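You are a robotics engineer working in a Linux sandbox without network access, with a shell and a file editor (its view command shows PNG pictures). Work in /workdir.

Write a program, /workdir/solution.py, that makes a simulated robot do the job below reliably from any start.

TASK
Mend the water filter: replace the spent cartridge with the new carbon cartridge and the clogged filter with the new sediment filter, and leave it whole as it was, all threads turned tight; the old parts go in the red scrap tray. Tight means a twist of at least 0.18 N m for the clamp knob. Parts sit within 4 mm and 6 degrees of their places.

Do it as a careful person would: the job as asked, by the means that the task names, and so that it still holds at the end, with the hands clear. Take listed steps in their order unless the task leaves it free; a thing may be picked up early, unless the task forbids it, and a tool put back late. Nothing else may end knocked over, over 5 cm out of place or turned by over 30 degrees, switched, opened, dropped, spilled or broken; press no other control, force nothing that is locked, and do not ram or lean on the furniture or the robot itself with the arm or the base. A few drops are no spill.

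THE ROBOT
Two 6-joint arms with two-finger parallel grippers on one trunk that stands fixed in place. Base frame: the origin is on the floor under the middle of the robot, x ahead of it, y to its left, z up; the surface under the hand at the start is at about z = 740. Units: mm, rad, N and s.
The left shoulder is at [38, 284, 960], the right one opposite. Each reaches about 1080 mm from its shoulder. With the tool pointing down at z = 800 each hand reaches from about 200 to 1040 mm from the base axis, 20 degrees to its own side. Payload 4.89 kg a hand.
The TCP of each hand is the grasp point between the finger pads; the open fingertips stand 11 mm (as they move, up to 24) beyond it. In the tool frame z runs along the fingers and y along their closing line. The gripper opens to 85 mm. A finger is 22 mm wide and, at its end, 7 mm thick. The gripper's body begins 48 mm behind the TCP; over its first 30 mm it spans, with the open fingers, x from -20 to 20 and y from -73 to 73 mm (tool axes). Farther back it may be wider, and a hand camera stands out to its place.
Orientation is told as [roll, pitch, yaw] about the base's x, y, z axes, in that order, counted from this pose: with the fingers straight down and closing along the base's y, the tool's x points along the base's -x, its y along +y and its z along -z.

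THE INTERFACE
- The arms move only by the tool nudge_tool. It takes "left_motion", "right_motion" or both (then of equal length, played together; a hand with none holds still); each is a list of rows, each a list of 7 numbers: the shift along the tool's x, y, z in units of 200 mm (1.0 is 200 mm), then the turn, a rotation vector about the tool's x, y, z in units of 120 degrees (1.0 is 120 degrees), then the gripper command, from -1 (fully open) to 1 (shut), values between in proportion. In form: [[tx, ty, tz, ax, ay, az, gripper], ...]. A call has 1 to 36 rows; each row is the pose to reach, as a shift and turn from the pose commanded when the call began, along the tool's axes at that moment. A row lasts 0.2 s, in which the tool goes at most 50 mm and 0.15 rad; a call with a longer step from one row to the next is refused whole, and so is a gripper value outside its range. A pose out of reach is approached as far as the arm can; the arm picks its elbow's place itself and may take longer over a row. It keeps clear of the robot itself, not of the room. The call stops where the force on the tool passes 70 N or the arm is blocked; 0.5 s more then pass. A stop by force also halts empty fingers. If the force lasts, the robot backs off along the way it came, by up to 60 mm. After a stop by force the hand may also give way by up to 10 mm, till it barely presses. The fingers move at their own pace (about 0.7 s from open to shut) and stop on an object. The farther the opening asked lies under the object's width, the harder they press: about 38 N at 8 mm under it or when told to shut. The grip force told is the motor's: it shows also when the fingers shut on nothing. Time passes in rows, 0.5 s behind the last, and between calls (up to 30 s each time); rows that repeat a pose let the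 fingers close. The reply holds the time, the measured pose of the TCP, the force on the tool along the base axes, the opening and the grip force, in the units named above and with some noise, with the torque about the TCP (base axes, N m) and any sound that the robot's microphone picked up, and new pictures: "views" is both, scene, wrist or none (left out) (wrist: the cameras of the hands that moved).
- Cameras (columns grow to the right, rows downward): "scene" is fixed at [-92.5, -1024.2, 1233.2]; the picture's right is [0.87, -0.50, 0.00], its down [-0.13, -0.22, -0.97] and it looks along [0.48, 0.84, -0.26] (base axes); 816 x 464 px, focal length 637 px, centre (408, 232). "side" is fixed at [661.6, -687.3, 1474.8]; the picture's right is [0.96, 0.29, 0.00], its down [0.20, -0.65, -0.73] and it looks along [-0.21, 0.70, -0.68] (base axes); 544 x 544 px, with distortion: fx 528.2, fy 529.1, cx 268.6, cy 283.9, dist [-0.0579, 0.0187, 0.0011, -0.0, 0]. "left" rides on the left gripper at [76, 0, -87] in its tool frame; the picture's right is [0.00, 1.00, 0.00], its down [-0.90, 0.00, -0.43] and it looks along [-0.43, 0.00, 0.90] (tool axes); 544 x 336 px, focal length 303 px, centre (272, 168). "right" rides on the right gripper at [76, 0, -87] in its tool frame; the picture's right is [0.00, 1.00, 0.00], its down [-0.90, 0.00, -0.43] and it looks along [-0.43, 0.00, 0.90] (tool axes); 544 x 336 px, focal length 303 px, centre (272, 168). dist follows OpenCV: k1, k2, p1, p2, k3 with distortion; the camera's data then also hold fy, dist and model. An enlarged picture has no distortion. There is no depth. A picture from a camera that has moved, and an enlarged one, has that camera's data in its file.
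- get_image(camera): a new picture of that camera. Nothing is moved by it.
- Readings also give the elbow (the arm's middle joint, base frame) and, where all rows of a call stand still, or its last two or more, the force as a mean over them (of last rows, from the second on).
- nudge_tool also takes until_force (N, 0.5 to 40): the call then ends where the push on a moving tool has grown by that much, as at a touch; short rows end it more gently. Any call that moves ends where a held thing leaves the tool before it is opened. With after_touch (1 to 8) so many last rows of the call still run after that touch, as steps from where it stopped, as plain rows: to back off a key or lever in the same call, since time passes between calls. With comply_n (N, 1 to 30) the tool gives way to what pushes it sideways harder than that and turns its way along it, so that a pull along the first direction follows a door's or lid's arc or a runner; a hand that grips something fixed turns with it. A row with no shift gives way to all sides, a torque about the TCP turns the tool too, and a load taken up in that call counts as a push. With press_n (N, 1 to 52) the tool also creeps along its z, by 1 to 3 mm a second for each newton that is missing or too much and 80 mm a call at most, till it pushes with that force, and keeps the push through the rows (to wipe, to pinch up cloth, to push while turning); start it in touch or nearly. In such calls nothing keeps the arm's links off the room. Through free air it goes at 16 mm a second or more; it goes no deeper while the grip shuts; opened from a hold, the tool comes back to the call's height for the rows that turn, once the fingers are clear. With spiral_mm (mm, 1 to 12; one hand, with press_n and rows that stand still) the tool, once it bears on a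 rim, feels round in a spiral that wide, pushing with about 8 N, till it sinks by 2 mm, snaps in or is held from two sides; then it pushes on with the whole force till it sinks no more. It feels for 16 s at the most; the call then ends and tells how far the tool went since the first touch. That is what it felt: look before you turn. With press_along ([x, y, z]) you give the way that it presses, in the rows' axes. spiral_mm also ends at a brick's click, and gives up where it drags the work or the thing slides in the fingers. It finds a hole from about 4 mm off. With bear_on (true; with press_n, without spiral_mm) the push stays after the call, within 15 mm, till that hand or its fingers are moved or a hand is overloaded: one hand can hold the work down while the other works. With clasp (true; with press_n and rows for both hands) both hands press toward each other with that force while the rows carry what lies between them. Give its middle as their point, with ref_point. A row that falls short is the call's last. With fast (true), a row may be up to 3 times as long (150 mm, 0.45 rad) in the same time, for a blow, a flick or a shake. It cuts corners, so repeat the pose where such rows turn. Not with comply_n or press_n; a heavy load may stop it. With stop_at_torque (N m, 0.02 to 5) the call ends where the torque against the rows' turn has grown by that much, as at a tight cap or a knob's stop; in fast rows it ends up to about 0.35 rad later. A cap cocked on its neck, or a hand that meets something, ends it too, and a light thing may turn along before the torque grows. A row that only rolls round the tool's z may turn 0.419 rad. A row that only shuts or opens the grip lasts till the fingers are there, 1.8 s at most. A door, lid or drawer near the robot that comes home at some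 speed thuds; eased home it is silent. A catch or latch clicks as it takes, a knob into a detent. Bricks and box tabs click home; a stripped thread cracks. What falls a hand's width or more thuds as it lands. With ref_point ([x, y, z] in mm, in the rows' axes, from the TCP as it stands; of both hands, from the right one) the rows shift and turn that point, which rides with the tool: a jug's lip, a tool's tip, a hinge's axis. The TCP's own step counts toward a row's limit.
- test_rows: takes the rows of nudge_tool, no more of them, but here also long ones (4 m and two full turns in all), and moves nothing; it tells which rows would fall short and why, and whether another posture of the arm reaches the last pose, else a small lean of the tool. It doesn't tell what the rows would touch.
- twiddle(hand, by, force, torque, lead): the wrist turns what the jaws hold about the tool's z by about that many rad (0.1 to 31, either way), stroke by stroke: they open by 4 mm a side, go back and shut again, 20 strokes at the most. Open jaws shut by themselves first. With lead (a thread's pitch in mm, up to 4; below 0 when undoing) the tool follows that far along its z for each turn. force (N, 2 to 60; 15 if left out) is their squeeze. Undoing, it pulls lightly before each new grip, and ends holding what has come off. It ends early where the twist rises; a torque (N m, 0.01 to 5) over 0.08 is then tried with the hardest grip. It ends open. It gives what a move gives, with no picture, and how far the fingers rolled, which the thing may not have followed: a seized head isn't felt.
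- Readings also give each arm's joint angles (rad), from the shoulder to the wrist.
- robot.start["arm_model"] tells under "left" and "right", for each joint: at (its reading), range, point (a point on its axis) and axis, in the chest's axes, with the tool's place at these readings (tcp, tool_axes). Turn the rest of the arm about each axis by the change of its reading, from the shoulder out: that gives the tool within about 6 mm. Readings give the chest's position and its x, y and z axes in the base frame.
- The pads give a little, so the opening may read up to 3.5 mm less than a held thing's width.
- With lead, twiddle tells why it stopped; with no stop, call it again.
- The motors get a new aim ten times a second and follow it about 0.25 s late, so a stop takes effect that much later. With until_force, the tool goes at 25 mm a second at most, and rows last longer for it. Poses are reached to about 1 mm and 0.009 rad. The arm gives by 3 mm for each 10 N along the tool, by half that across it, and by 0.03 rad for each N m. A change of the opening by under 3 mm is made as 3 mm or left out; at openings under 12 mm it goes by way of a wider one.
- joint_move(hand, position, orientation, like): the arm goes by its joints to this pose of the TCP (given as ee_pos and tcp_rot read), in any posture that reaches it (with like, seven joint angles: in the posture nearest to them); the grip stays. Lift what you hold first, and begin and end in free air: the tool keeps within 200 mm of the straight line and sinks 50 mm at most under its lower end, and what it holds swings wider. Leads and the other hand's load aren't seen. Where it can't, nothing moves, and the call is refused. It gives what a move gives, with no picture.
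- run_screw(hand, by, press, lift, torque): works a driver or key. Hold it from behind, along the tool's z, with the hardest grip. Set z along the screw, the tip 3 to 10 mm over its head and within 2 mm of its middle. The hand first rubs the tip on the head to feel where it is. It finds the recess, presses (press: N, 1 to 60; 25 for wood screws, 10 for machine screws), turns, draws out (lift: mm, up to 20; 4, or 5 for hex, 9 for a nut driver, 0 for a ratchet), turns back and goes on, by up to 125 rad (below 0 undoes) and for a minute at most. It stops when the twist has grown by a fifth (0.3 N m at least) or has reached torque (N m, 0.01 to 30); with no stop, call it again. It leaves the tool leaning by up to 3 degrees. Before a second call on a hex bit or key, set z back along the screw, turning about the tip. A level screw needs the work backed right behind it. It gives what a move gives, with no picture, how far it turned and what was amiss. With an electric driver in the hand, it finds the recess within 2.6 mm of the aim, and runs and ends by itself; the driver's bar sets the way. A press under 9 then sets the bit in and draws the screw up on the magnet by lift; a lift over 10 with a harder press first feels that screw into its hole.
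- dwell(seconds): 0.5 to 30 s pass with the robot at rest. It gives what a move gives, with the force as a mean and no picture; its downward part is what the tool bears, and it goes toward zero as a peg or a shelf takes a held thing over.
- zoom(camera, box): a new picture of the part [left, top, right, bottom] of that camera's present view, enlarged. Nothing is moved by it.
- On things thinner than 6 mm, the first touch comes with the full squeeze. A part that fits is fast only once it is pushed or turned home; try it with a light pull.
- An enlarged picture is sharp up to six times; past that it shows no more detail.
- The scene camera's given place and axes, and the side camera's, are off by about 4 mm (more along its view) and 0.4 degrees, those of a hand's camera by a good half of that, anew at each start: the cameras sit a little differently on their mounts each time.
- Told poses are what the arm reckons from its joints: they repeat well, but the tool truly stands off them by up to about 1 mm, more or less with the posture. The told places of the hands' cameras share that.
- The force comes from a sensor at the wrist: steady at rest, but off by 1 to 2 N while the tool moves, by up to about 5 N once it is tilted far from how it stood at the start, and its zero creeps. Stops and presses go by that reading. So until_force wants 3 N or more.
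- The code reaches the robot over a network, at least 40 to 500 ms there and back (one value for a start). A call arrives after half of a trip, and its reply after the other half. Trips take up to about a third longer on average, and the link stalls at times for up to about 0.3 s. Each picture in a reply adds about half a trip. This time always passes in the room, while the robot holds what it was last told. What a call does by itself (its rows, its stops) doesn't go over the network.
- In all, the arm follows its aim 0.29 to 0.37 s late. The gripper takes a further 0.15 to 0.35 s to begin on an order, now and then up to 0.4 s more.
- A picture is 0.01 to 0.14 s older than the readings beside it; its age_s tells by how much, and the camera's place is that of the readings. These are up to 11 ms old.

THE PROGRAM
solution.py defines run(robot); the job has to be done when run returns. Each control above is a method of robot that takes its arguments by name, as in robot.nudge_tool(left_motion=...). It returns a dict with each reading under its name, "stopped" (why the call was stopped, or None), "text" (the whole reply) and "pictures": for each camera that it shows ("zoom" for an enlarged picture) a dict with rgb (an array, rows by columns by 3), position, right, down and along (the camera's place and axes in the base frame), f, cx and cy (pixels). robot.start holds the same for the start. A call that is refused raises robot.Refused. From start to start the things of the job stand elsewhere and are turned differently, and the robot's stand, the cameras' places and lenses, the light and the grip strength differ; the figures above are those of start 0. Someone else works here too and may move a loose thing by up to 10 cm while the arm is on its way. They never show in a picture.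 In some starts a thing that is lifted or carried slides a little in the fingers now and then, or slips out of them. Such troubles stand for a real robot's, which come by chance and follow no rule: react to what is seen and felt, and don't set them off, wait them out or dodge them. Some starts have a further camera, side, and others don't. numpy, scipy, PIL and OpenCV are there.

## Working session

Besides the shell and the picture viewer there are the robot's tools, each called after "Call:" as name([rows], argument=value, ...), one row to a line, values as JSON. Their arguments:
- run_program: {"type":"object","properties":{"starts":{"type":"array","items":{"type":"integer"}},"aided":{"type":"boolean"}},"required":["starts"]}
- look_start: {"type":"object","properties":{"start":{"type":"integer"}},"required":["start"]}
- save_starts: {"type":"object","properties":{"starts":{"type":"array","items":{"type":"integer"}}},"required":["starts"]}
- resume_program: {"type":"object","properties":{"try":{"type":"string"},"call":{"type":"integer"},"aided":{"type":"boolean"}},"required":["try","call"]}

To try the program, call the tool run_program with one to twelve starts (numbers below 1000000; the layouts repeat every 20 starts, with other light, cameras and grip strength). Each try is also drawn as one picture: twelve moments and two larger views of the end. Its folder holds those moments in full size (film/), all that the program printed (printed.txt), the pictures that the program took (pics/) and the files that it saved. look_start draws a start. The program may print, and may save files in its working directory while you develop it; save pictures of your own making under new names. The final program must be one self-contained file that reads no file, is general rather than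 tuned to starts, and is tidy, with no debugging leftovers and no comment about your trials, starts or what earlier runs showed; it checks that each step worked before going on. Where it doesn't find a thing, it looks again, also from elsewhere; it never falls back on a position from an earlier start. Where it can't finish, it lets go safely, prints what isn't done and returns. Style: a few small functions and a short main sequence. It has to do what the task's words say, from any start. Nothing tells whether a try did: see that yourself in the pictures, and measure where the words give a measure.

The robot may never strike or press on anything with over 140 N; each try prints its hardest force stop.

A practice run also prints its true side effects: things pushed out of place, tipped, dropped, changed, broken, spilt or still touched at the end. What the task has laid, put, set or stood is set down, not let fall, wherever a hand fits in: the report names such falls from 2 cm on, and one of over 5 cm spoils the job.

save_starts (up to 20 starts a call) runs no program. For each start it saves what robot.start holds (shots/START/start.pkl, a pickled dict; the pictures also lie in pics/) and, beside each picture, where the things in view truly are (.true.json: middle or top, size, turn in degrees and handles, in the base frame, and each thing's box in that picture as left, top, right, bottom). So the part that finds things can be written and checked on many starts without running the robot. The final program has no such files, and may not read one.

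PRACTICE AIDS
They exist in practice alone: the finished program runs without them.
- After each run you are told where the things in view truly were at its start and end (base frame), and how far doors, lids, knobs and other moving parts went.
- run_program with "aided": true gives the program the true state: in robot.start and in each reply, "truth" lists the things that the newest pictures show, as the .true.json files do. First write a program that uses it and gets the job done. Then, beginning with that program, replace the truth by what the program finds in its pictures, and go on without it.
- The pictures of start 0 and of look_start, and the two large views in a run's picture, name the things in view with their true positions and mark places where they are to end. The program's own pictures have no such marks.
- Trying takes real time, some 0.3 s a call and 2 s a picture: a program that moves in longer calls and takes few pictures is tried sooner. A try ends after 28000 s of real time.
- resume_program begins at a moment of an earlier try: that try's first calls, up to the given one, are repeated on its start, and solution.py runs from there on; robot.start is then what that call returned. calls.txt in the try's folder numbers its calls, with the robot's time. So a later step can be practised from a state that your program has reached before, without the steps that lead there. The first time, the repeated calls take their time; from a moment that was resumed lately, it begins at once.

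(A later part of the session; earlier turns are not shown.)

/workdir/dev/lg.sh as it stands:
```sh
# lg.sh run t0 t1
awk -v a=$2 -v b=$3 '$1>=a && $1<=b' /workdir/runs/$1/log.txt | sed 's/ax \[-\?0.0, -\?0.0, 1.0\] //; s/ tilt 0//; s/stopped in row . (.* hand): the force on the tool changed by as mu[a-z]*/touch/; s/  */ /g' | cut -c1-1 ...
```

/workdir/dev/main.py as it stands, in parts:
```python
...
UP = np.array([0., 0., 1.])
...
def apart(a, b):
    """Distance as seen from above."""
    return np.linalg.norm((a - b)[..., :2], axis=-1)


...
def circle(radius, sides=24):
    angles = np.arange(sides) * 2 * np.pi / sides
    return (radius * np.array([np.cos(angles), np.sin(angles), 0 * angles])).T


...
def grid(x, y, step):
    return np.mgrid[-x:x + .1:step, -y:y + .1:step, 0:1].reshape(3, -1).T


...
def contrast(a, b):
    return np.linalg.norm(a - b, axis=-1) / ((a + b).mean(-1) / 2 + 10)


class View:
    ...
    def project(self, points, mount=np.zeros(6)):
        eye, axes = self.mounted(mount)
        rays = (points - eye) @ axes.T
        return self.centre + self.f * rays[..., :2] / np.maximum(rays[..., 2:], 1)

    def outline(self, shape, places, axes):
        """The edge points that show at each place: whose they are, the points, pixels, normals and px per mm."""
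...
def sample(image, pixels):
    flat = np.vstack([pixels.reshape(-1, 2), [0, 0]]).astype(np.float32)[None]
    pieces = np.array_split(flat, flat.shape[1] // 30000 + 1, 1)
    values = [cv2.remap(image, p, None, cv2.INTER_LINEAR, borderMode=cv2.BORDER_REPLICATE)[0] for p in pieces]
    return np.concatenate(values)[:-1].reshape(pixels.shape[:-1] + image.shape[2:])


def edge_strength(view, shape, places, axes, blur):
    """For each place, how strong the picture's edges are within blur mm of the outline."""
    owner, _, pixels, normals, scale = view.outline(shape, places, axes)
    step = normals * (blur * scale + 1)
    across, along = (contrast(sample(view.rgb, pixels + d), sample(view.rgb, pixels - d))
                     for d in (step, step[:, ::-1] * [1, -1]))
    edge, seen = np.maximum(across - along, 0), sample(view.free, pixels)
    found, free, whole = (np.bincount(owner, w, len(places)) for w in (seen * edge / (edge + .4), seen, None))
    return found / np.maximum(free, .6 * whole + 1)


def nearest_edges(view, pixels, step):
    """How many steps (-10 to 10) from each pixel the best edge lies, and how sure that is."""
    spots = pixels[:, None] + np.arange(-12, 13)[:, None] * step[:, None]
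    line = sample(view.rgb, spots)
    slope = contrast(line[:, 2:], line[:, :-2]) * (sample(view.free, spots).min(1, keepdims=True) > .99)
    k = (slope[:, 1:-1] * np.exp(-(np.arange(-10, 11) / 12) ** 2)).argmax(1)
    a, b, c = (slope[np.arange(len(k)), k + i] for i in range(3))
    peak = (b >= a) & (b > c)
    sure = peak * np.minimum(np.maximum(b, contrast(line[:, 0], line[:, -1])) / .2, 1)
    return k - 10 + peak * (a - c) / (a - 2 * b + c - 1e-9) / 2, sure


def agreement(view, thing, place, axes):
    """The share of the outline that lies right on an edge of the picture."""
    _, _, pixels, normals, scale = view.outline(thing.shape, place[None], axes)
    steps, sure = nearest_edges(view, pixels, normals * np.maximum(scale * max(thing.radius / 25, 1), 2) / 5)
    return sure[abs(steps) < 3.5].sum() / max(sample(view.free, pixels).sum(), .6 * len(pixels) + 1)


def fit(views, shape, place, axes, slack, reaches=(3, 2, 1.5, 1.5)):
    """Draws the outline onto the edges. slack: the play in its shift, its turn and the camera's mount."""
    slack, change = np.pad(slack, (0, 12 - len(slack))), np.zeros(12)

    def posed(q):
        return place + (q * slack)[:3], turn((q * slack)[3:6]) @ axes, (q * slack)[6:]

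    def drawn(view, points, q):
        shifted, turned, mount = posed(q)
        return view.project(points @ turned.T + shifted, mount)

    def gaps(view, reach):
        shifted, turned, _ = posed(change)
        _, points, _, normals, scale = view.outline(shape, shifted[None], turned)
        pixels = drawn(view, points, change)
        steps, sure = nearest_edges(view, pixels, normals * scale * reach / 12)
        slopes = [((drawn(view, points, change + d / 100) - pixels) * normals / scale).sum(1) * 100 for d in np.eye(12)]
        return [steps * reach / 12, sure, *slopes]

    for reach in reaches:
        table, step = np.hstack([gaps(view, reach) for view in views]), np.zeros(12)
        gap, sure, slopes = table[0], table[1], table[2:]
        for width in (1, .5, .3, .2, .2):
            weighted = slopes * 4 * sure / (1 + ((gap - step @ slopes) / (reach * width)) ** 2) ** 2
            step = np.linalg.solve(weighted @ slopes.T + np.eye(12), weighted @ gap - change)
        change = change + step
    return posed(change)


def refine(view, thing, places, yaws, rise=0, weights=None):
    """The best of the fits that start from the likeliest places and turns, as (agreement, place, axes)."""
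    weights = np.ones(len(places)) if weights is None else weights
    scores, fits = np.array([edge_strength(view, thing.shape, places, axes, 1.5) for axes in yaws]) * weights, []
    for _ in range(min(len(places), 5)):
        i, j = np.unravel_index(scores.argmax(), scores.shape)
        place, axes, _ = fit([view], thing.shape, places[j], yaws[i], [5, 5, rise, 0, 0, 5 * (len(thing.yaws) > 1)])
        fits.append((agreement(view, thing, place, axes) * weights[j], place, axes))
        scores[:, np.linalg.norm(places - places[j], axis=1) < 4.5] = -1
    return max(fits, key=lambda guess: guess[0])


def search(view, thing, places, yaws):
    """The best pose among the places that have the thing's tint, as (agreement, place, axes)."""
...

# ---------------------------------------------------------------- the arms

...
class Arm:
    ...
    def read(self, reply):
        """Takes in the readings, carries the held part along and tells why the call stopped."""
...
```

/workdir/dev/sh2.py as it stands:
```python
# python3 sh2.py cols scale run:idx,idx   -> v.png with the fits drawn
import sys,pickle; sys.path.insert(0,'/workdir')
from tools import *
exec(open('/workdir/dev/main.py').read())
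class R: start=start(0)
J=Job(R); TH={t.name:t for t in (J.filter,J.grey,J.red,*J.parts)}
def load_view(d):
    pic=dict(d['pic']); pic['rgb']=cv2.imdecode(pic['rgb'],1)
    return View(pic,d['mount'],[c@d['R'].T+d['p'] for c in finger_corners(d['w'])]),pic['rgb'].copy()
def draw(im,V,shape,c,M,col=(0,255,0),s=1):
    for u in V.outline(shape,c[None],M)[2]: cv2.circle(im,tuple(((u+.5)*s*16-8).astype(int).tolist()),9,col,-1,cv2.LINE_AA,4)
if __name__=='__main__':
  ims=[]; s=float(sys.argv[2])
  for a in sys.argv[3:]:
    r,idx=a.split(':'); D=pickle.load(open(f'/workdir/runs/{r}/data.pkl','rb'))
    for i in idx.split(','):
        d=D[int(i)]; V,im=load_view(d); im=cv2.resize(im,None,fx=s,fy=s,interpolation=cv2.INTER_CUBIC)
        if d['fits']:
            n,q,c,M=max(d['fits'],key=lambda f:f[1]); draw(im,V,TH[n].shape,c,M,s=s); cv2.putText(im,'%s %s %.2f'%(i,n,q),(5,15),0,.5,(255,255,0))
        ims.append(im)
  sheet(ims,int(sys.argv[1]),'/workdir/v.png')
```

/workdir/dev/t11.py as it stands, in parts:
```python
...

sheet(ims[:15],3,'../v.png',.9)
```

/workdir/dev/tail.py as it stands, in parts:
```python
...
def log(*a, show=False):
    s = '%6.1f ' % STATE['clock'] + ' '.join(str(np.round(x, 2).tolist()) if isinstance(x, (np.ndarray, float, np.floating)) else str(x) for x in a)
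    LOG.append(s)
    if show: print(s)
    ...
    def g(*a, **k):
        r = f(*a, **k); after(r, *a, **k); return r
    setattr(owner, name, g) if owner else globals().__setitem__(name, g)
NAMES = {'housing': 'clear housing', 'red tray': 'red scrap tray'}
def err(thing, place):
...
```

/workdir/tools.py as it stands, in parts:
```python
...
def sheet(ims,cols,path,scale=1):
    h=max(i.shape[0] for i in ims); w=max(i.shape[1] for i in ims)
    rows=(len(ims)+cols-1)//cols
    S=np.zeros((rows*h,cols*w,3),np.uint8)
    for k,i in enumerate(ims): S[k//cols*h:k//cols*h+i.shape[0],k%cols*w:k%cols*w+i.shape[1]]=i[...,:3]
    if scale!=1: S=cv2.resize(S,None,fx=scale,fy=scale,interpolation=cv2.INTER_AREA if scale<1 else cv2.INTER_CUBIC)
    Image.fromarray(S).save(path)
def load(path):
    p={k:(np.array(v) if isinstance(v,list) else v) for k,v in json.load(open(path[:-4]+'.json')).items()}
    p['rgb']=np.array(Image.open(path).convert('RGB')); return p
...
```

```bash
cd /workdir; echo 38; sh dev/lg.sh 016_start38 450 500 | grep -v pose; sh dev/lg.sh 016_start38 590 625 | grep -v pose;  sh dev/lg.sh 016_start38 715 724; echo 39; sh dev/lg.sh 016_start39 515 530 | grep -v pose; sh dev/lg.sh 016_start39 855 863; echo; grep -h "slide" runs/016*/log.txt | awk '{print}' | grep -v "#[0-9][0-9][0-9]" | python3 -c "
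import sys,re
from collections import defaultdict
R=defaultdict(list)
for l in sys.stdin:
    m=re.search(r'slide (.*) top over tcp (\S+) z \S+ err \[(.*)\]',l)
    if m: R[m[1]].append(round(float(m[2])-float(m[3].split(',')[2])))
for k,v in R.items(): print(k,sorted(v))
"; grep -h "water filter q" runs/016*/log.txt | awk '$1>100' | sed 's/.*q \([0-9.]*\) .*err/\1/; s/, 0.0. tilt 0//' | tr '\n' ' '; cd dev; python3 sh2.py 3 .9 016_start23:56 016_start26:73,100,30 016_start38:41,42
```

```text
38
 455.7 #40 spent cartridge q 0.48 [616.74, -10.62, 845.0] err [0.7, 1.4, 0.5]
 457.9 took spent cartridge [616.0, -10.3, 821.9] w 45.6 F [-0.9, -1.0, 1.6]
 462.3 stop right stopped in row 2 (right hand): the held thing left the tool; the comma [616.0, -10.3, 889.9] [-1.1, -0.5, 0.2]
 462.3 TROUBLE the spent cartridge slipped out of the fingers
 472.1 #41 spent cartridge q 0.5 [605.22, -7.71, 819.0] err [-10.8, 3.3, -25.5]
 472.1 #41 spent cartridge q 0.74 [615.24, -10.46, 842.62] err [-0.8, 0.5, -1.9]
 474.4 #42 spent cartridge q 0.44 [608.69, -4.6, 819.0] err [-7.3, 6.4, -25.5]
 474.4 #42 spent cartridge q 0.85 [614.93, -9.84, 842.56] err [-1.1, 1.2, -1.9]
 474.4 found spent cartridge [614.93, -9.84, 842.56] [0.0, 0.0, 1.0]
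 478.6 #43 spent cartridge q 0.48 [619.5, -8.15, 842.56] err [3.5, 2.9, -1.9]
 478.6 TROUBLE the spent cartridge is not where it was
 488.5 #44 spent cartridge q 0.55 [620.5, -10.68, 819.0] err [4.5, 0.3, -25.5]
 488.5 #44 spent cartridge q 0.68 [615.44, -10.36, 842.78] err [-0.6, 0.6, -1.7]
 490.8 #45 spent cartridge q 0.47 [608.82, -4.02, 819.0] err [-7.2, 7.0, -25.5]
 490.8 #45 spent cartridge q 0.8 [614.62, -9.89, 843.94] err [-1.4, 1.1, -0.6]
 490.8 found spent cartridge [614.62, -9.89, 843.94] [0.0, 0.0, 1.0]
 494.9 #46 spent cartridge q 0.71 [616.89, -9.34, 843.94] err [0.9, 1.7, -0.6]
 592.2 #56 sediment filter q 0.69 [590.13, 234.93, 786.0] err [1.1, -0.1, 0.0]
 602.4 #57 sediment filter q 0.31 [589.43, 235.99, 786.0] err [3.4, 63.0, 0.0]
 604.5 TROUBLE the grip on the sediment filter failed
 620.4 #58 sediment filter q 0.81 [584.84, 172.29, 786.0] err [-1.2, -0.7, 0.0]
 620.4 #58 sediment filter q 0.41 [614.53, -11.66, 889.14] err [28.5, -184.7, 103.1]
 622.6 #59 sediment filter q 0.75 [586.1, 172.79, 786.0] err [0.1, -0.2, 0.0]
 622.6 #59 sediment filter q 0.35 [615.63, -12.04, 887.51] err [29.6, -185.0, 101.5]
 622.6 found sediment filter [586.1, 172.79, 786.0] [0.0, 0.0, 1.0]
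 717.5 #69 housing q 0.77 [616.58, -11.18, 897.55] err [0.6, -0.2, -0.4]
 717.5 BROUGHT housing [0.85, 0.5, -0.45]
 717.5 pose [741.74, 182.95, 769.84] heading -17.92 room 32.92
 723.7 #70 clamp knob q 0.37 [741.55, 181.19, 765.9] err [0.5, -1.8, -0.6]
 723.7 TROUBLE the clamp knob is not where it was
39
 518.3 stop left touch [613.6, -15.6, 874.8] [0.5, -0.1, 0.7]
 518.3 on sediment filter [0.19, -0.13, 0.1] F [0.5, -0.1, 0.7]
 523.6 #57 sediment filter q 0.78 [611.46, -14.95, 890.13] err [-2.5, 0.0, 3.1]
 523.6 TROUBLE the sediment filter is not in its place
 528.8 #58 sediment filter q 0.6 [688.61, -342.16, 786.0] err [74.6, -327.2, -101.0]
 528.8 #58 sediment filter q 0.77 [611.55, -14.92, 889.23] err [-2.5, 0.1, 2.2]
 856.6 #128 housing q 0.77 [614.11, -16.45, 898.2] err [-0.9, -0.4, 0.2]
 856.6 BROUGHT housing [0.52, -0.58, 0.2]
 856.6 pose [747.43, 239.85, 769.91] heading -20.08 room 35.2
 862.1 #129 clamp knob q 0.46 [741.5, 245.89, 765.99] err [-5.5, 4.9, -0.5]
 862.1 TROUBLE the clamp knob is not where it was

clamp knob [-19, -15, -8, -6, -6, -6, -6, -6, -4, -4, -3, -3, -3, -3, -3, -3, -3, -2, -2, -1, 0]
housing [18, 18, 18, 18, 18, 19, 19, 19, 19, 19, 19, 19, 19, 19, 19, 19, 19, 19, 19, 19, 19, 19, 20, 20, 20, 20, 20, 20, 20, 20, 20]
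clogged filter [11, 11, 11, 11, 12, 12, 12, 12]
spent cartridge [-17, -17, -17, -17, -17, -16, -16, 20, 24, 24, 24, 24, 24, 25]
carbon cartridge [23, 23, 24, 24, 24, 24, 24, 24, 25, 25]
sediment filter [7, 7, 7, 7, 7, 7, 7, 7, 7, 7, 7, 7, 7, 7, 7, 7, 7, 7, 7, 7, 7, 8, 8, 8, 8, 8, 8, 8, 8, 8, 8, 8, 8, 8, 8, 8, 8, 8, 8, 8, 11, 11, 11, 13, 13, 13, 13, 13]
0.88 [0.7, 1.2 0.89 [0.4, 1.1 0.64 [0.6, 0.7 0.57 [0.6, 0.9 0.72 [-0.3, 0.9 0.8 [-0.4, 0.8 0.56 [6.2, 1.5 0.65 [0.9, 0.3 0.6 [0.4, 1.1 0.83 [0.6, 0.8 0.85 [1.2, 0.5 0.65 [0.9, 1.1 0.54 [0.9, 0.8 0.86 [-1.0, -0.2 0.82 [-1.0, -0.2 0.84 [-1.0, -0.3 0.92 [-0.3, -0.1 0.92 [-0.3, -0.1 0.66 [-0.4, 0.1 0.63 [-0.5, 0.2 0.89 [-0.5, -0.0 0.87 [-0.5, -0.1 0.65 [-0.1, 0.2 0.56 [-0.2, -0.1 0.87 [-1.1, -1.5 0.89 [-0.9, -1.2 0.86 [-0.9, -1.5 0.91 [-1.0, -1.3 0.78 [-0.9, -1.3 0.85 [-1.1, -1.3 0.91 [-1.0, -1.6 0.65 [-1.2, -1.6 0.58 [-1.3, -1.8 
```

View /workdir/v.png

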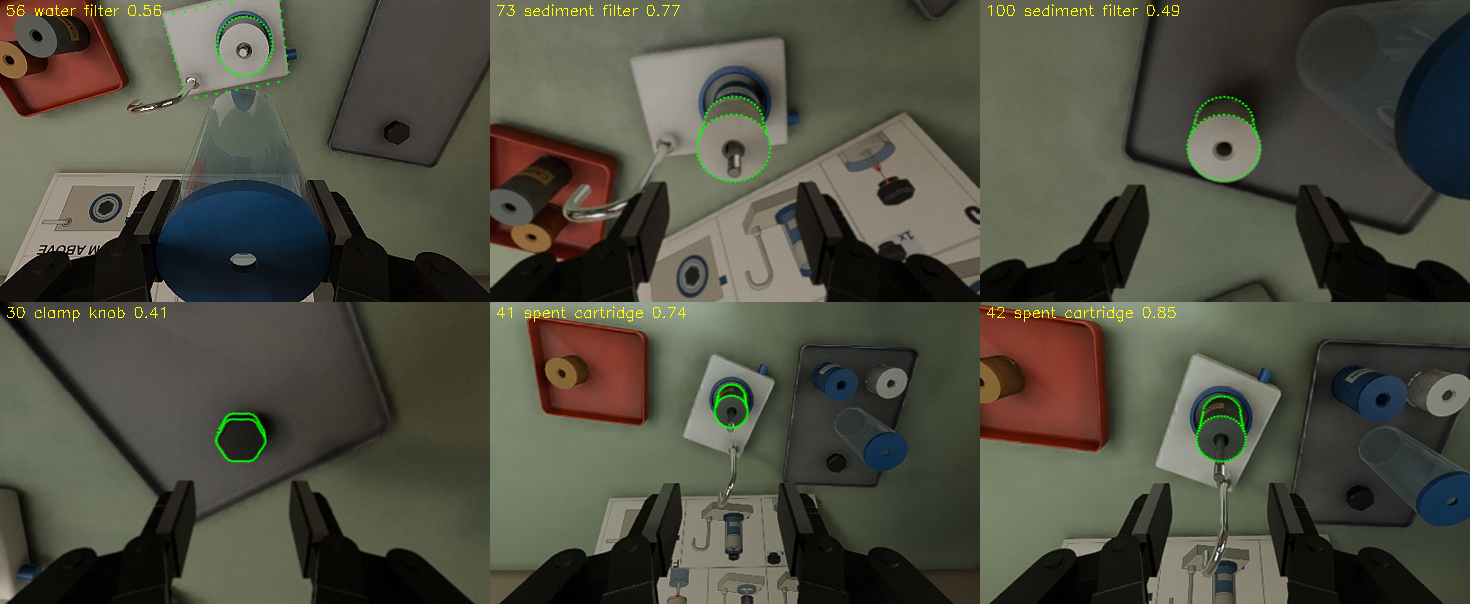

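```bash
cd /workdir
cd dev; cat > t12.py <<'E'
import sys; sys.argv=['x']
exec(open('sh2.py').read().split("if __name__")[0])
import glob
from collections import defaultdict
NM={'housing':'clear housing'}
rng=np.random.default_rng(0)
def lines(view,thing,place,axes):
    _,_,px,n,sc=view.outline(thing.shape,place[None],axes); st=n*np.maximum(sc*max(thing.radius/25,1),2)/5
    return px,st
def old(view,thing,place,axes): return agreement(view,thing,place,axes)
def signed(view,thing,place,axes):
    px,st=lines(view,thing,place,axes); s,sure=nearest_edges(view,px,st)
    return (sure*np.where(abs(s)<3.5,1,-.7)).sum()/max(sample(view.free,px).sum(),.6*len(px)+1)
def ridge(k,w,sat):
    def f(view,thing,place,axes):
        px,st=lines(view,thing,place,axes)
        a,b,c,d=(sample(view.rgb,px+st*m*w) for m in (-3,-1,1,3))
        e=contrast(b,c)-(contrast(a,b)+contrast(c,d))*k
        fr=sample(view.free,px+st*3*w)*sample(view.free,px-st*3*w)
        return (fr*e/(abs(e)+sat)).sum()/max(fr.sum(),.6*len(px)+1)
    return f
VAR=dict(old=old,signed=signed,r1=ridge(.5,4,.05),r2=ridge(.5,3,.05),r3=ridge(.5,5,.1),r4=ridge(.5,4,.15))
if __name__=='__main__':
  res=defaultdict(list)
  for f in sorted(glob.glob('../runs/01[56]_*/data.pkl')):
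    for i,d in enumerate(pickle.load(open(f,'rb'))[:75]):
        T={t['name']:t for t in d['truth'] or []}
        if len(d['fits'])!=1: continue
        n,q,c,M=d['fits'][0]; th=TH[n]; t=T.get(NM.get(n,n))
        if q==0 or not t or th not in J.parts or t['tilt']>3: continue
        c0=np.array(t['centre'])+UP*th.height/2
        if apart(c0,c)>8: continue
        V,_=load_view(d); kind=n[:7]+(' grasp' if np.linalg.norm(d['p']-c0)<40 else ' hover')+(' rod' if c0[2]-th.height>760 else '')
        def best(p):
            yaws=[M@y for y in th.yaws[::2]]; P=p+grid(4,4,2); S=np.array([edge_strength(V,th.shape,P,a,1.5) for a in yaws]); a,b=np.unravel_index(S.argmax(),S.shape)
            pl,ax,_=fit([V],th.shape,P[b],yaws[a],[5,5,0,0,0,5*(len(th.yaws)>1)]); return [g(V,th,pl,ax) for g in VAR.values()]+[apart(pl,c0)]
        a=rng.uniform(0,6.3); res[kind].append(best(c0)+best(c0+rng.uniform(20,60)*np.array([np.cos(a),np.sin(a),0])))
  m=len(VAR)+1
  print(' '*22,'  '.join('%-15s'%k for k in VAR))
  for k,r in sorted(res.items()):
    r=np.array(r); print('%-18s %2d'%(k,len(r)),'  '.join('%.2f %.2f |%.2f'%(r[:,j].min(),np.median(r[:,j]),r[:,m+j].max()) for j in range(m-1)),'err %.1f'%r[:,m-1].max())
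E
time python3 t12.py
```

```text
                       old              signed           r1               r2               r3               r4             
carbon  grasp       8 0.58 0.66 |0.49  0.44 0.60 |0.39  0.23 0.75 |0.17  0.18 0.47 |0.21  0.46 0.83 |0.16  0.19 0.67 |0.16 err 1.7
carbon  hover       8 0.72 0.80 |0.45  0.64 0.78 |0.34  0.70 0.77 |0.12  0.63 0.73 |0.14  0.64 0.72 |0.12  0.53 0.61 |0.12 err 1.3
carbon  hover rod   8 0.72 0.82 |0.32  0.63 0.78 |0.24  0.70 0.79 |0.11  0.70 0.74 |0.11  0.67 0.76 |0.14  0.61 0.68 |0.11 err 1.7
clamp k grasp       6 0.73 0.81 |0.46  0.69 0.78 |0.37  0.64 0.67 |0.27  0.65 0.70 |0.24  0.56 0.58 |0.20  0.57 0.58 |0.21 err 1.2
clamp k grasp rod  10 0.84 0.90 |0.42  0.82 0.88 |0.28  0.78 0.85 |0.11  0.79 0.84 |0.10  0.64 0.72 |0.08  0.68 0.72 |0.08 err 1.3
clamp k hover      19 0.42 0.65 |0.30  0.19 0.56 |0.21  0.04 0.41 |0.14  -0.00 0.46 |0.12  0.14 0.40 |0.12  0.06 0.40 |0.11 err 3.1
clamp k hover rod  14 0.67 0.78 |0.35  0.60 0.77 |0.27  0.48 0.72 |0.14  0.48 0.74 |0.16  0.45 0.61 |0.13  0.43 0.60 |0.13 err 1.4
clogged grasp rod   9 0.75 0.78 |0.46  0.70 0.72 |0.32  0.62 0.72 |0.30  0.62 0.70 |0.25  0.59 0.66 |0.28  0.56 0.64 |0.25 err 1.4
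clogged hover       9 0.70 0.81 |0.37  0.62 0.76 |0.29  0.60 0.73 |0.12  0.58 0.70 |0.11  0.56 0.68 |0.13  0.46 0.59 |0.11 err 1.6
clogged hover rod   9 0.69 0.83 |0.33  0.62 0.80 |0.20  0.69 0.83 |0.14  0.60 0.79 |0.09  0.65 0.78 |0.13  0.55 0.70 |0.11 err 1.6
housing grasp       6 0.70 0.74 |0.42  0.64 0.69 |0.21  0.62 0.70 |0.07  0.72 0.78 |0.05  0.43 0.52 |0.07  0.57 0.64 |0.05 err 1.2
housing grasp rod  10 0.44 0.71 |0.41  0.27 0.64 |0.24  0.11 0.71 |0.09  0.17 0.79 |0.11  0.04 0.58 |0.13  0.11 0.65 |0.08 err 3.7
housing hover      15 0.62 0.80 |0.25  0.51 0.72 |0.16  0.64 0.79 |0.10  0.59 0.70 |0.07  0.66 0.76 |0.10  0.55 0.64 |0.07 err 1.3
housing hover rod  36 0.67 0.78 |0.37  0.59 0.73 |0.29  0.66 0.81 |0.13  0.56 0.74 |0.13  0.68 0.81 |0.10  0.57 0.70 |0.09 err 2.2
sedimen grasp       8 0.45 0.64 |0.31  0.28 0.58 |0.16  0.14 0.52 |0.09  0.08 0.49 |0.05  0.16 0.55 |0.08  0.13 0.44 |0.07 err 2.3
sedimen grasp rod   1 0.53 0.53 |0.31  0.37 0.37 |0.17  0.44 0.44 |0.10  0.31 0.31 |0.09  0.52 0.52 |0.05  0.38 0.38 |0.07 err 1.2
sedimen hover       9 0.48 0.68 |0.31  0.39 0.59 |0.18  0.47 0.68 |0.10  0.32 0.57 |0.12  0.60 0.71 |0.11  0.41 0.63 |0.10 err 1.3
sedimen hover rod   9 0.58 0.68 |0.28  0.49 0.65 |0.23  0.56 0.66 |0.08  0.44 0.61 |0.07  0.49 0.61 |0.10  0.44 0.54 |0.09 err 1.8
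spent c grasp rod  10 0.21 0.35 |0.46  -0.02 0.15 |0.36  -0.31 0.02 |0.24  -0.42 0.01 |0.27  -0.19 0.02 |0.23  -0.26 0.02 |0.25 err 6.6
spent c hover       8 0.64 0.77 |0.33  0.55 0.72 |0.25  0.64 0.84 |0.17  0.53 0.70 |0.18  0.66 0.81 |0.17  0.51 0.71 |0.16 err 2.6
spent c hover rod  11 0.62 0.76 |0.41  0.49 0.69 |0.30  0.51 0.69 |0.28  0.42 0.68 |0.29  0.52 0.66 |0.26  0.42 0.58 |0.26 err 2.6
real	0m4.762s
user	0m4.701s
sys	0m0.162s
```

```bash
cd /workdir/dev; cat > t13.py <<'E'
exec(open('t12.py').read().split("if __name__=='__main__':\n  res")[0])
g=ridge(.5,5,.1); out=[]
for f in sorted(glob.glob('../runs/01[56]_*/data.pkl')):
    for i,d in enumerate(pickle.load(open(f,'rb'))[:75]):
        T={t['name']:t for t in d['truth'] or []}
        if len(d['fits'])!=1: continue
        n,q,c,M=d['fits'][0]; th=TH[n]; t=T.get(NM.get(n,n))
        if q==0 or not t or th not in J.parts or t['tilt']>3 or th is J.spent: continue
        c0=np.array(t['centre'])+UP*th.height/2
        if apart(c0,c)>8: continue
        V,im=load_view(d); yaws=[M@y for y in th.yaws[::2]]; P=c0+grid(4,4,2); S=np.array([edge_strength(V,th.shape,P,a,1.5) for a in yaws]); a,b=np.unravel_index(S.argmax(),S.shape)
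        pl,ax,_=fit([V],th.shape,P[b],yaws[a],[5,5,0,0,0,5*(len(th.yaws)>1)]); s=g(V,th,pl,ax)
        if s<.36:
            u=V.project(c0-UP*th.height/3); r=int(th.radius*1.9*V.f/np.linalg.norm(c0-V.eye)); k=280/(2*r)
            im=(255*(im/255.)**.6).astype(np.uint8); big=cv2.resize(im,None,fx=k,fy=k,interpolation=cv2.INTER_CUBIC); draw(big,V,th.shape,pl,ax,s=k)
            c=cv2.getRectSubPix(big,(280,280),tuple((u*k).tolist())); cv2.putText(c,'%s:%d %.2f'%(f.split('start')[1][:2],i,s),(5,15),0,.5,(255,255,0)); out.append(c)
sheet(out[:10],5,'../v.png'); print(len(out))
E
python3 t13.py
```

```text
8
```

View /workdir/v.png

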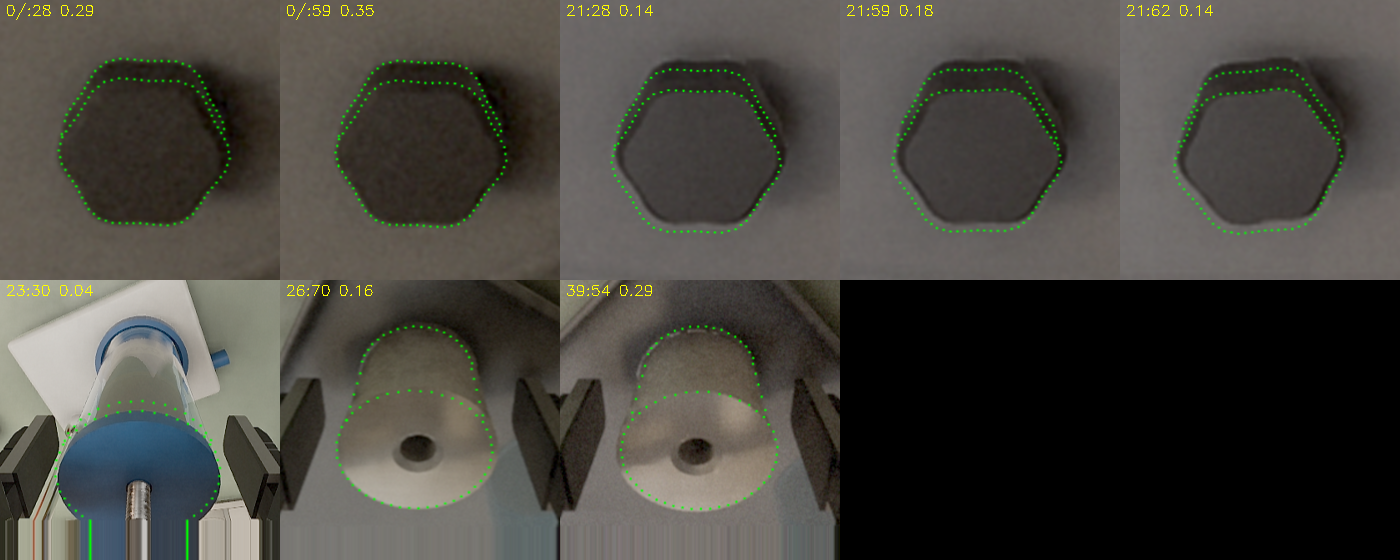

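```bash
cd /workdir; for r in runs/016_start{21,23,24,34,38,39}; do grep -E "slide clamp|on clamp|tight|come off" $r/log.txt | sed 's/  */ /g; s/stop left it has come off its thread and is still held/off/; s/err.*//' | tr '\n' '|' | cut -c1-330; echo; done
python3 - <<'E'
s=open('dev/main.py').read()
a=s.index("def edge_strength("); b=s.index("def nearest_edges(")
s=s[:a]+'''def agreement(view, thing, places, axes, blur=1):
    """For each place, how much stronger the picture's edges are on the outline than beside it, up to 1."""
    owner, _, pixels, normals, scale = view.outline(thing.shape, places, axes)
    step = normals * np.maximum(scale * max(thing.radius / 25, blur), 2)
    a, b, c, d = (sample(view.rgb, pixels + k * step) for k in (-3, -1, 1, 3))
    edge = contrast(b, c) - (contrast(a, b) + contrast(c, d)) / 2
    seen = sample(view.free, pixels - 3 * step) * sample(view.free, pixels + 3 * step)
    found, free, whole = (np.bincount(owner, w, len(places)) for w in (seen * edge / (abs(edge) + .1), seen, None))
    return found / np.maximum(free, .6 * whole + 1)


'''+s[b:]
a=s.index("def agreement(view, thing, place, axes):"); b=s.index("def fit(")
s=s[:a]+s[b:]
a=s.index("def refine("); b=s.index("# ---------------------------------------------------------------- the arms")
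s=s[:a]+'''def best_fit(view, thing, places, yaws, weigh, slack=(5, 5, 0)):
    """Fits from the likeliest few places and turns; gives the best as (score, place, axes)."""
    scores, fits = np.array([agreement(view, thing, places, axes, 2) for axes in yaws]) * weigh(places), []
    for _ in range(min(len(places), 6)):
        i, j = np.unravel_index(scores.argmax(), scores.shape)
        place, axes, _ = fit([view], thing.shape, places[j], yaws[i], [*slack, 0, 0, 5 * (len(yaws) > 1)])
        fits.append(((agreement(view, thing, place[None], axes) * weigh(place[None]))[0], place, axes))
        scores[:, np.linalg.norm(places - places[j], axis=1) < 3.5] = -1
    return max(fits, key=lambda guess: guess[0])


def near(expected):
    return lambda places: 1 / (1 + (apart(places, expected) / 10) ** 2)


def search(view, thing, places, yaws):
    """The best fit among the places that have the thing's tint."""
    tint = np.log(view.rgb) @ np.float32(thing.tint).T

    def tinted(spots):
        inner, outer = (view.project(spots[:, None] + circle(thing.radius * k, 12)) for k in (.8, 1.8))
        lead = sample(tint, inner) - np.median(sample(tint, outer), 1, keepdims=True)
        return (np.clip(lead, 0, 1).min(2) * sample(view.free, inner)).mean(1)

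    places = places[np.argsort(-tinted(places))[:1200]]
    return best_fit(view, thing, places, yaws, lambda spots: np.minimum(2 * tinted(spots), 1))


'''+s[b:]
open('dev/main.py','w').write(s)
E
grep -n "def confirm" -A 45 dev/main.py | head -5
```

```text
 300.3 off [621.2, -15.7, 939.6] [-0.2, 1.0, -0.1]| 311.3 #27 slide clamp knob top over tcp -6.05 z 866.85 | 678.4 #65 slide clamp knob top over tcp -3.17 z 963.33 | 685.9 on clamp knob [0.4, 0.17, 7.62] F [0.2, 0.5, 0.3]| 859.5 tight 0.31 [621.1, -15.6, 925.1]|

 317.7 off [568.9, 1.5, 939.4] [-0.1, 0.4, 0.0]| 329.7 #27 slide clamp knob top over tcp -6.67 z 866.53 | 834.4 #86 slide clamp knob top over tcp -3.53 z 962.87 | 843.0 #87 slide clamp knob top over tcp -4.17 z 933.73 | 846.4 #88 slide clamp knob top over tcp -3.53 z 935.07 | 849.9 #89 slide clamp knob top over tcp -3.17 z 935.0

 283.1 off [545.6, -6.5, 939.2] [0.2, 0.5, -0.8]| 292.9 #27 slide clamp knob top over tcp -3.01 z 869.09 | 616.8 #70 slide clamp knob top over tcp -1.87 z 964.43 | 623.3 #71 slide clamp knob top over tcp -2.27 z 934.33 | 626.0 on clamp knob [0.61, -0.78, 6.93] F [-1.8, -1.5, 0.9]| 804.3 tight 0.1 [545.4, -6.6, 922.6]|

 286.0 off [725.4, 2.3, 939.5] [0.2, -0.1, -0.1]| 295.9 #27 slide clamp knob top over tcp -6.62 z 865.78 | 612.1 #68 slide clamp knob top over tcp -3.83 z 962.97 | 618.3 on clamp knob [1.48, -0.31, 10.37] F [-0.2, 2.2, -0.2]| 807.5 tight 0.19 [724.7, 3.5, 931.3]|

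 315.4 off [616.1, -11.8, 938.3] [-0.2, 0.5, -0.6]| 326.7 #27 slide clamp knob top over tcp -13.95 z 857.75 | 764.7 #76 slide clamp knob top over tcp -3.89 z 962.61 | 772.4 on clamp knob [0.73, -0.02, 7.51] F [0.1, 0.1, 1.4]| 955.3 tight 0.36 [616.1, -12.0, 926.3]|

 279.2 off [614.3, -15.8, 939.9] [-0.1, 0.0, -1.3]| 288.8 #27 slide clamp knob top over tcp -6.06 z 867.04 | 896.8 #135 slide clamp knob top over tcp -3.13 z 963.27 | 902.6 #136 slide clamp knob top over tcp -3.4 z 936.1 | 904.8 #137 slide clamp knob top over tcp -2.88 z 936.02 | 907.0 #138 slide clamp knob top over tcp -0.6 z 9

398:    def confirm(self, view, thing, rise=0):
399-        """Measures the thing where it is thought to be; tells whether it is there."""
400-        yaws = [thing.axes @ yaw for yaw in thing.yaws] if thing is self.knob else [thing.axes]
401-        score, place, axes = refine(view, thing, thing.place + grid(8, 8, 2), yaws, rise)
402-        if score > .5:
```

```bash
cd /workdir; sh dev/lg.sh 016_start23 830 1060 | grep -v pose| sed 's/err \[/e[/' | cut -c1-110; echo;  sh dev/lg.sh 016_start34 605 820 | grep -v pose; echo; sh dev/lg.sh 016_start24 620 820; tail -n 12 runs/016_start34/calls.txt | cut -c1-200; tail -n 14 runs/016_start24/calls.txt | cut -c1-200 | head -7
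```

```text
 830.8 #85 water filter q 0.6 [570.22, 2.99, 782.0] e[0.4, 1.1, 0.0]
 834.4 #86 slide clamp knob top over tcp -3.53 z 962.87 e[-0.1, -0.5, -0.6]
 843.0 stop left touch [570.5, 2.6, 937.9] [0.2, -0.4, 0.4]
 843.0 #87 slide clamp knob top over tcp -4.17 z 933.73 e[0.3, -0.3, -0.8]
 846.4 stop left touch [570.7, 2.6, 938.6] [0.1, 0.2, -0.4]
 846.4 #88 slide clamp knob top over tcp -3.53 z 935.07 e[-0.5, -0.3, -0.4]
 849.9 stop left touch [570.8, 2.8, 938.2] [-0.9, -0.6, 1.0]
 849.9 #89 slide clamp knob top over tcp -3.17 z 935.03 e[-0.4, -0.1, -0.5]
 853.6 stop left touch [570.3, 3.2, 938.6] [-0.5, -0.4, 1.3]
 853.6 #90 slide clamp knob top over tcp -3.68 z 934.92 e[0.1, 0.2, -0.6]
 857.1 stop left touch [570.0, 3.1, 938.5] [-0.5, -0.4, 1.3]
 857.1 #91 slide clamp knob top over tcp -3.16 z 935.34 e[-0.2, 0.2, -0.2]
 860.9 stop left touch [570.3, 1.9, 931.6] [1.4, -2.3, 1.8]
 860.9 on clamp knob [-0.12, -1.04, 7.44] F [1.4, -2.3, 1.8]
1040.4 stop left the twist at the wrist rose to the torque asked for [570.3, 1.5, 925.2] [0.1, -0.6, 0.4]
1043.6 tight 0.19 [570.3, 1.6, 925.2]
1050.6 #92 clamp knob q 0.74 [570.07, 2.75, 920.42] ax [0.01, -0.01, 1.0] e[0.1, 0.8, -0.1]
1050.6 BROUGHT clamp knob [-0.15, -0.24, -0.58]
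1056.6 cpu 14.06 pics 93

 609.6 #67 water filter q 0.63 [724.84, 2.8, 782.0] err [-0.5, 0.2, 0.0]
 612.1 #68 slide clamp knob top over tcp -3.83 z 962.97 err [1.2, -0.5, -2.5] tilt 1
 618.3 stop left touch [726.7, 2.4, 935.2] [-0.2, 2.2, -0.2]
 618.3 on clamp knob [1.48, -0.31, 10.37] F [-0.2, 2.2, -0.2]
 805.1 stop left the twist at the wrist rose to the torque asked for [724.7, 3.5, 931.3] [0.0, -0.1, 0.1]
 807.5 tight 0.19 [724.7, 3.5, 931.3]
 813.1 #69 clamp knob q 0.77 [725.13, 3.09, 918.04] ax [0.01, -0.01, 1.0] err [0.1, -0.9, -2.5]
 813.1 BROUGHT clamp knob [0.29, 0.3, -2.96]
 818.4 cpu 15.9 pics 70

 623.3 stop left touch [545.9, -6.3, 936.6] [0.7, 0.3, -0.8]
 623.3 #71 slide clamp knob top over tcp -2.27 z 934.33 err [1.2, -0.4, -0.2]
 626.0 stop left touch [546.0, -6.7, 930.2] [-1.8, -1.5, 0.9]
 626.0 on clamp knob [0.61, -0.78, 6.93] F [-1.8, -1.5, 0.9]
 802.0 stop left the twist at the wrist rose to the torque asked for [545.3, -6.7, 922.5] [0.2, 0.7, -0.9]
 804.3 tight 0.1 [545.4, -6.6, 922.6]
 810.4 #72 clamp knob q 0.71 [545.73, -6.62, 919.48] ax [0.0, -0.01, 1.0] err [0.7, -0.6, -1.0]
 810.4 BROUGHT clamp knob [0.06, -0.61, -1.52]
 815.2 cpu 16.46 pics 73
303 686.6 s twiddle
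304 755.5 s twiddle
305 805.1 s twiddle
306 806.6 s nudge_tool
307 807.5 s nudge_tool
308 809.0 s nudge_tool
309 810.6 s nudge_tool
310 812.2 s nudge_tool
311 813.1 s nudge_tool
312 813.2 s get_image
313 814.9 s nudge_tool
314 818.4 s nudge_tool
301 624.5 s nudge_tool
302 626.0 s nudge_tool
303 697.2 s twiddle
304 764.8 s twiddle
305 802.0 s twiddle
306 803.3 s nudge_tool
307 804.3 s nudge_tool
```

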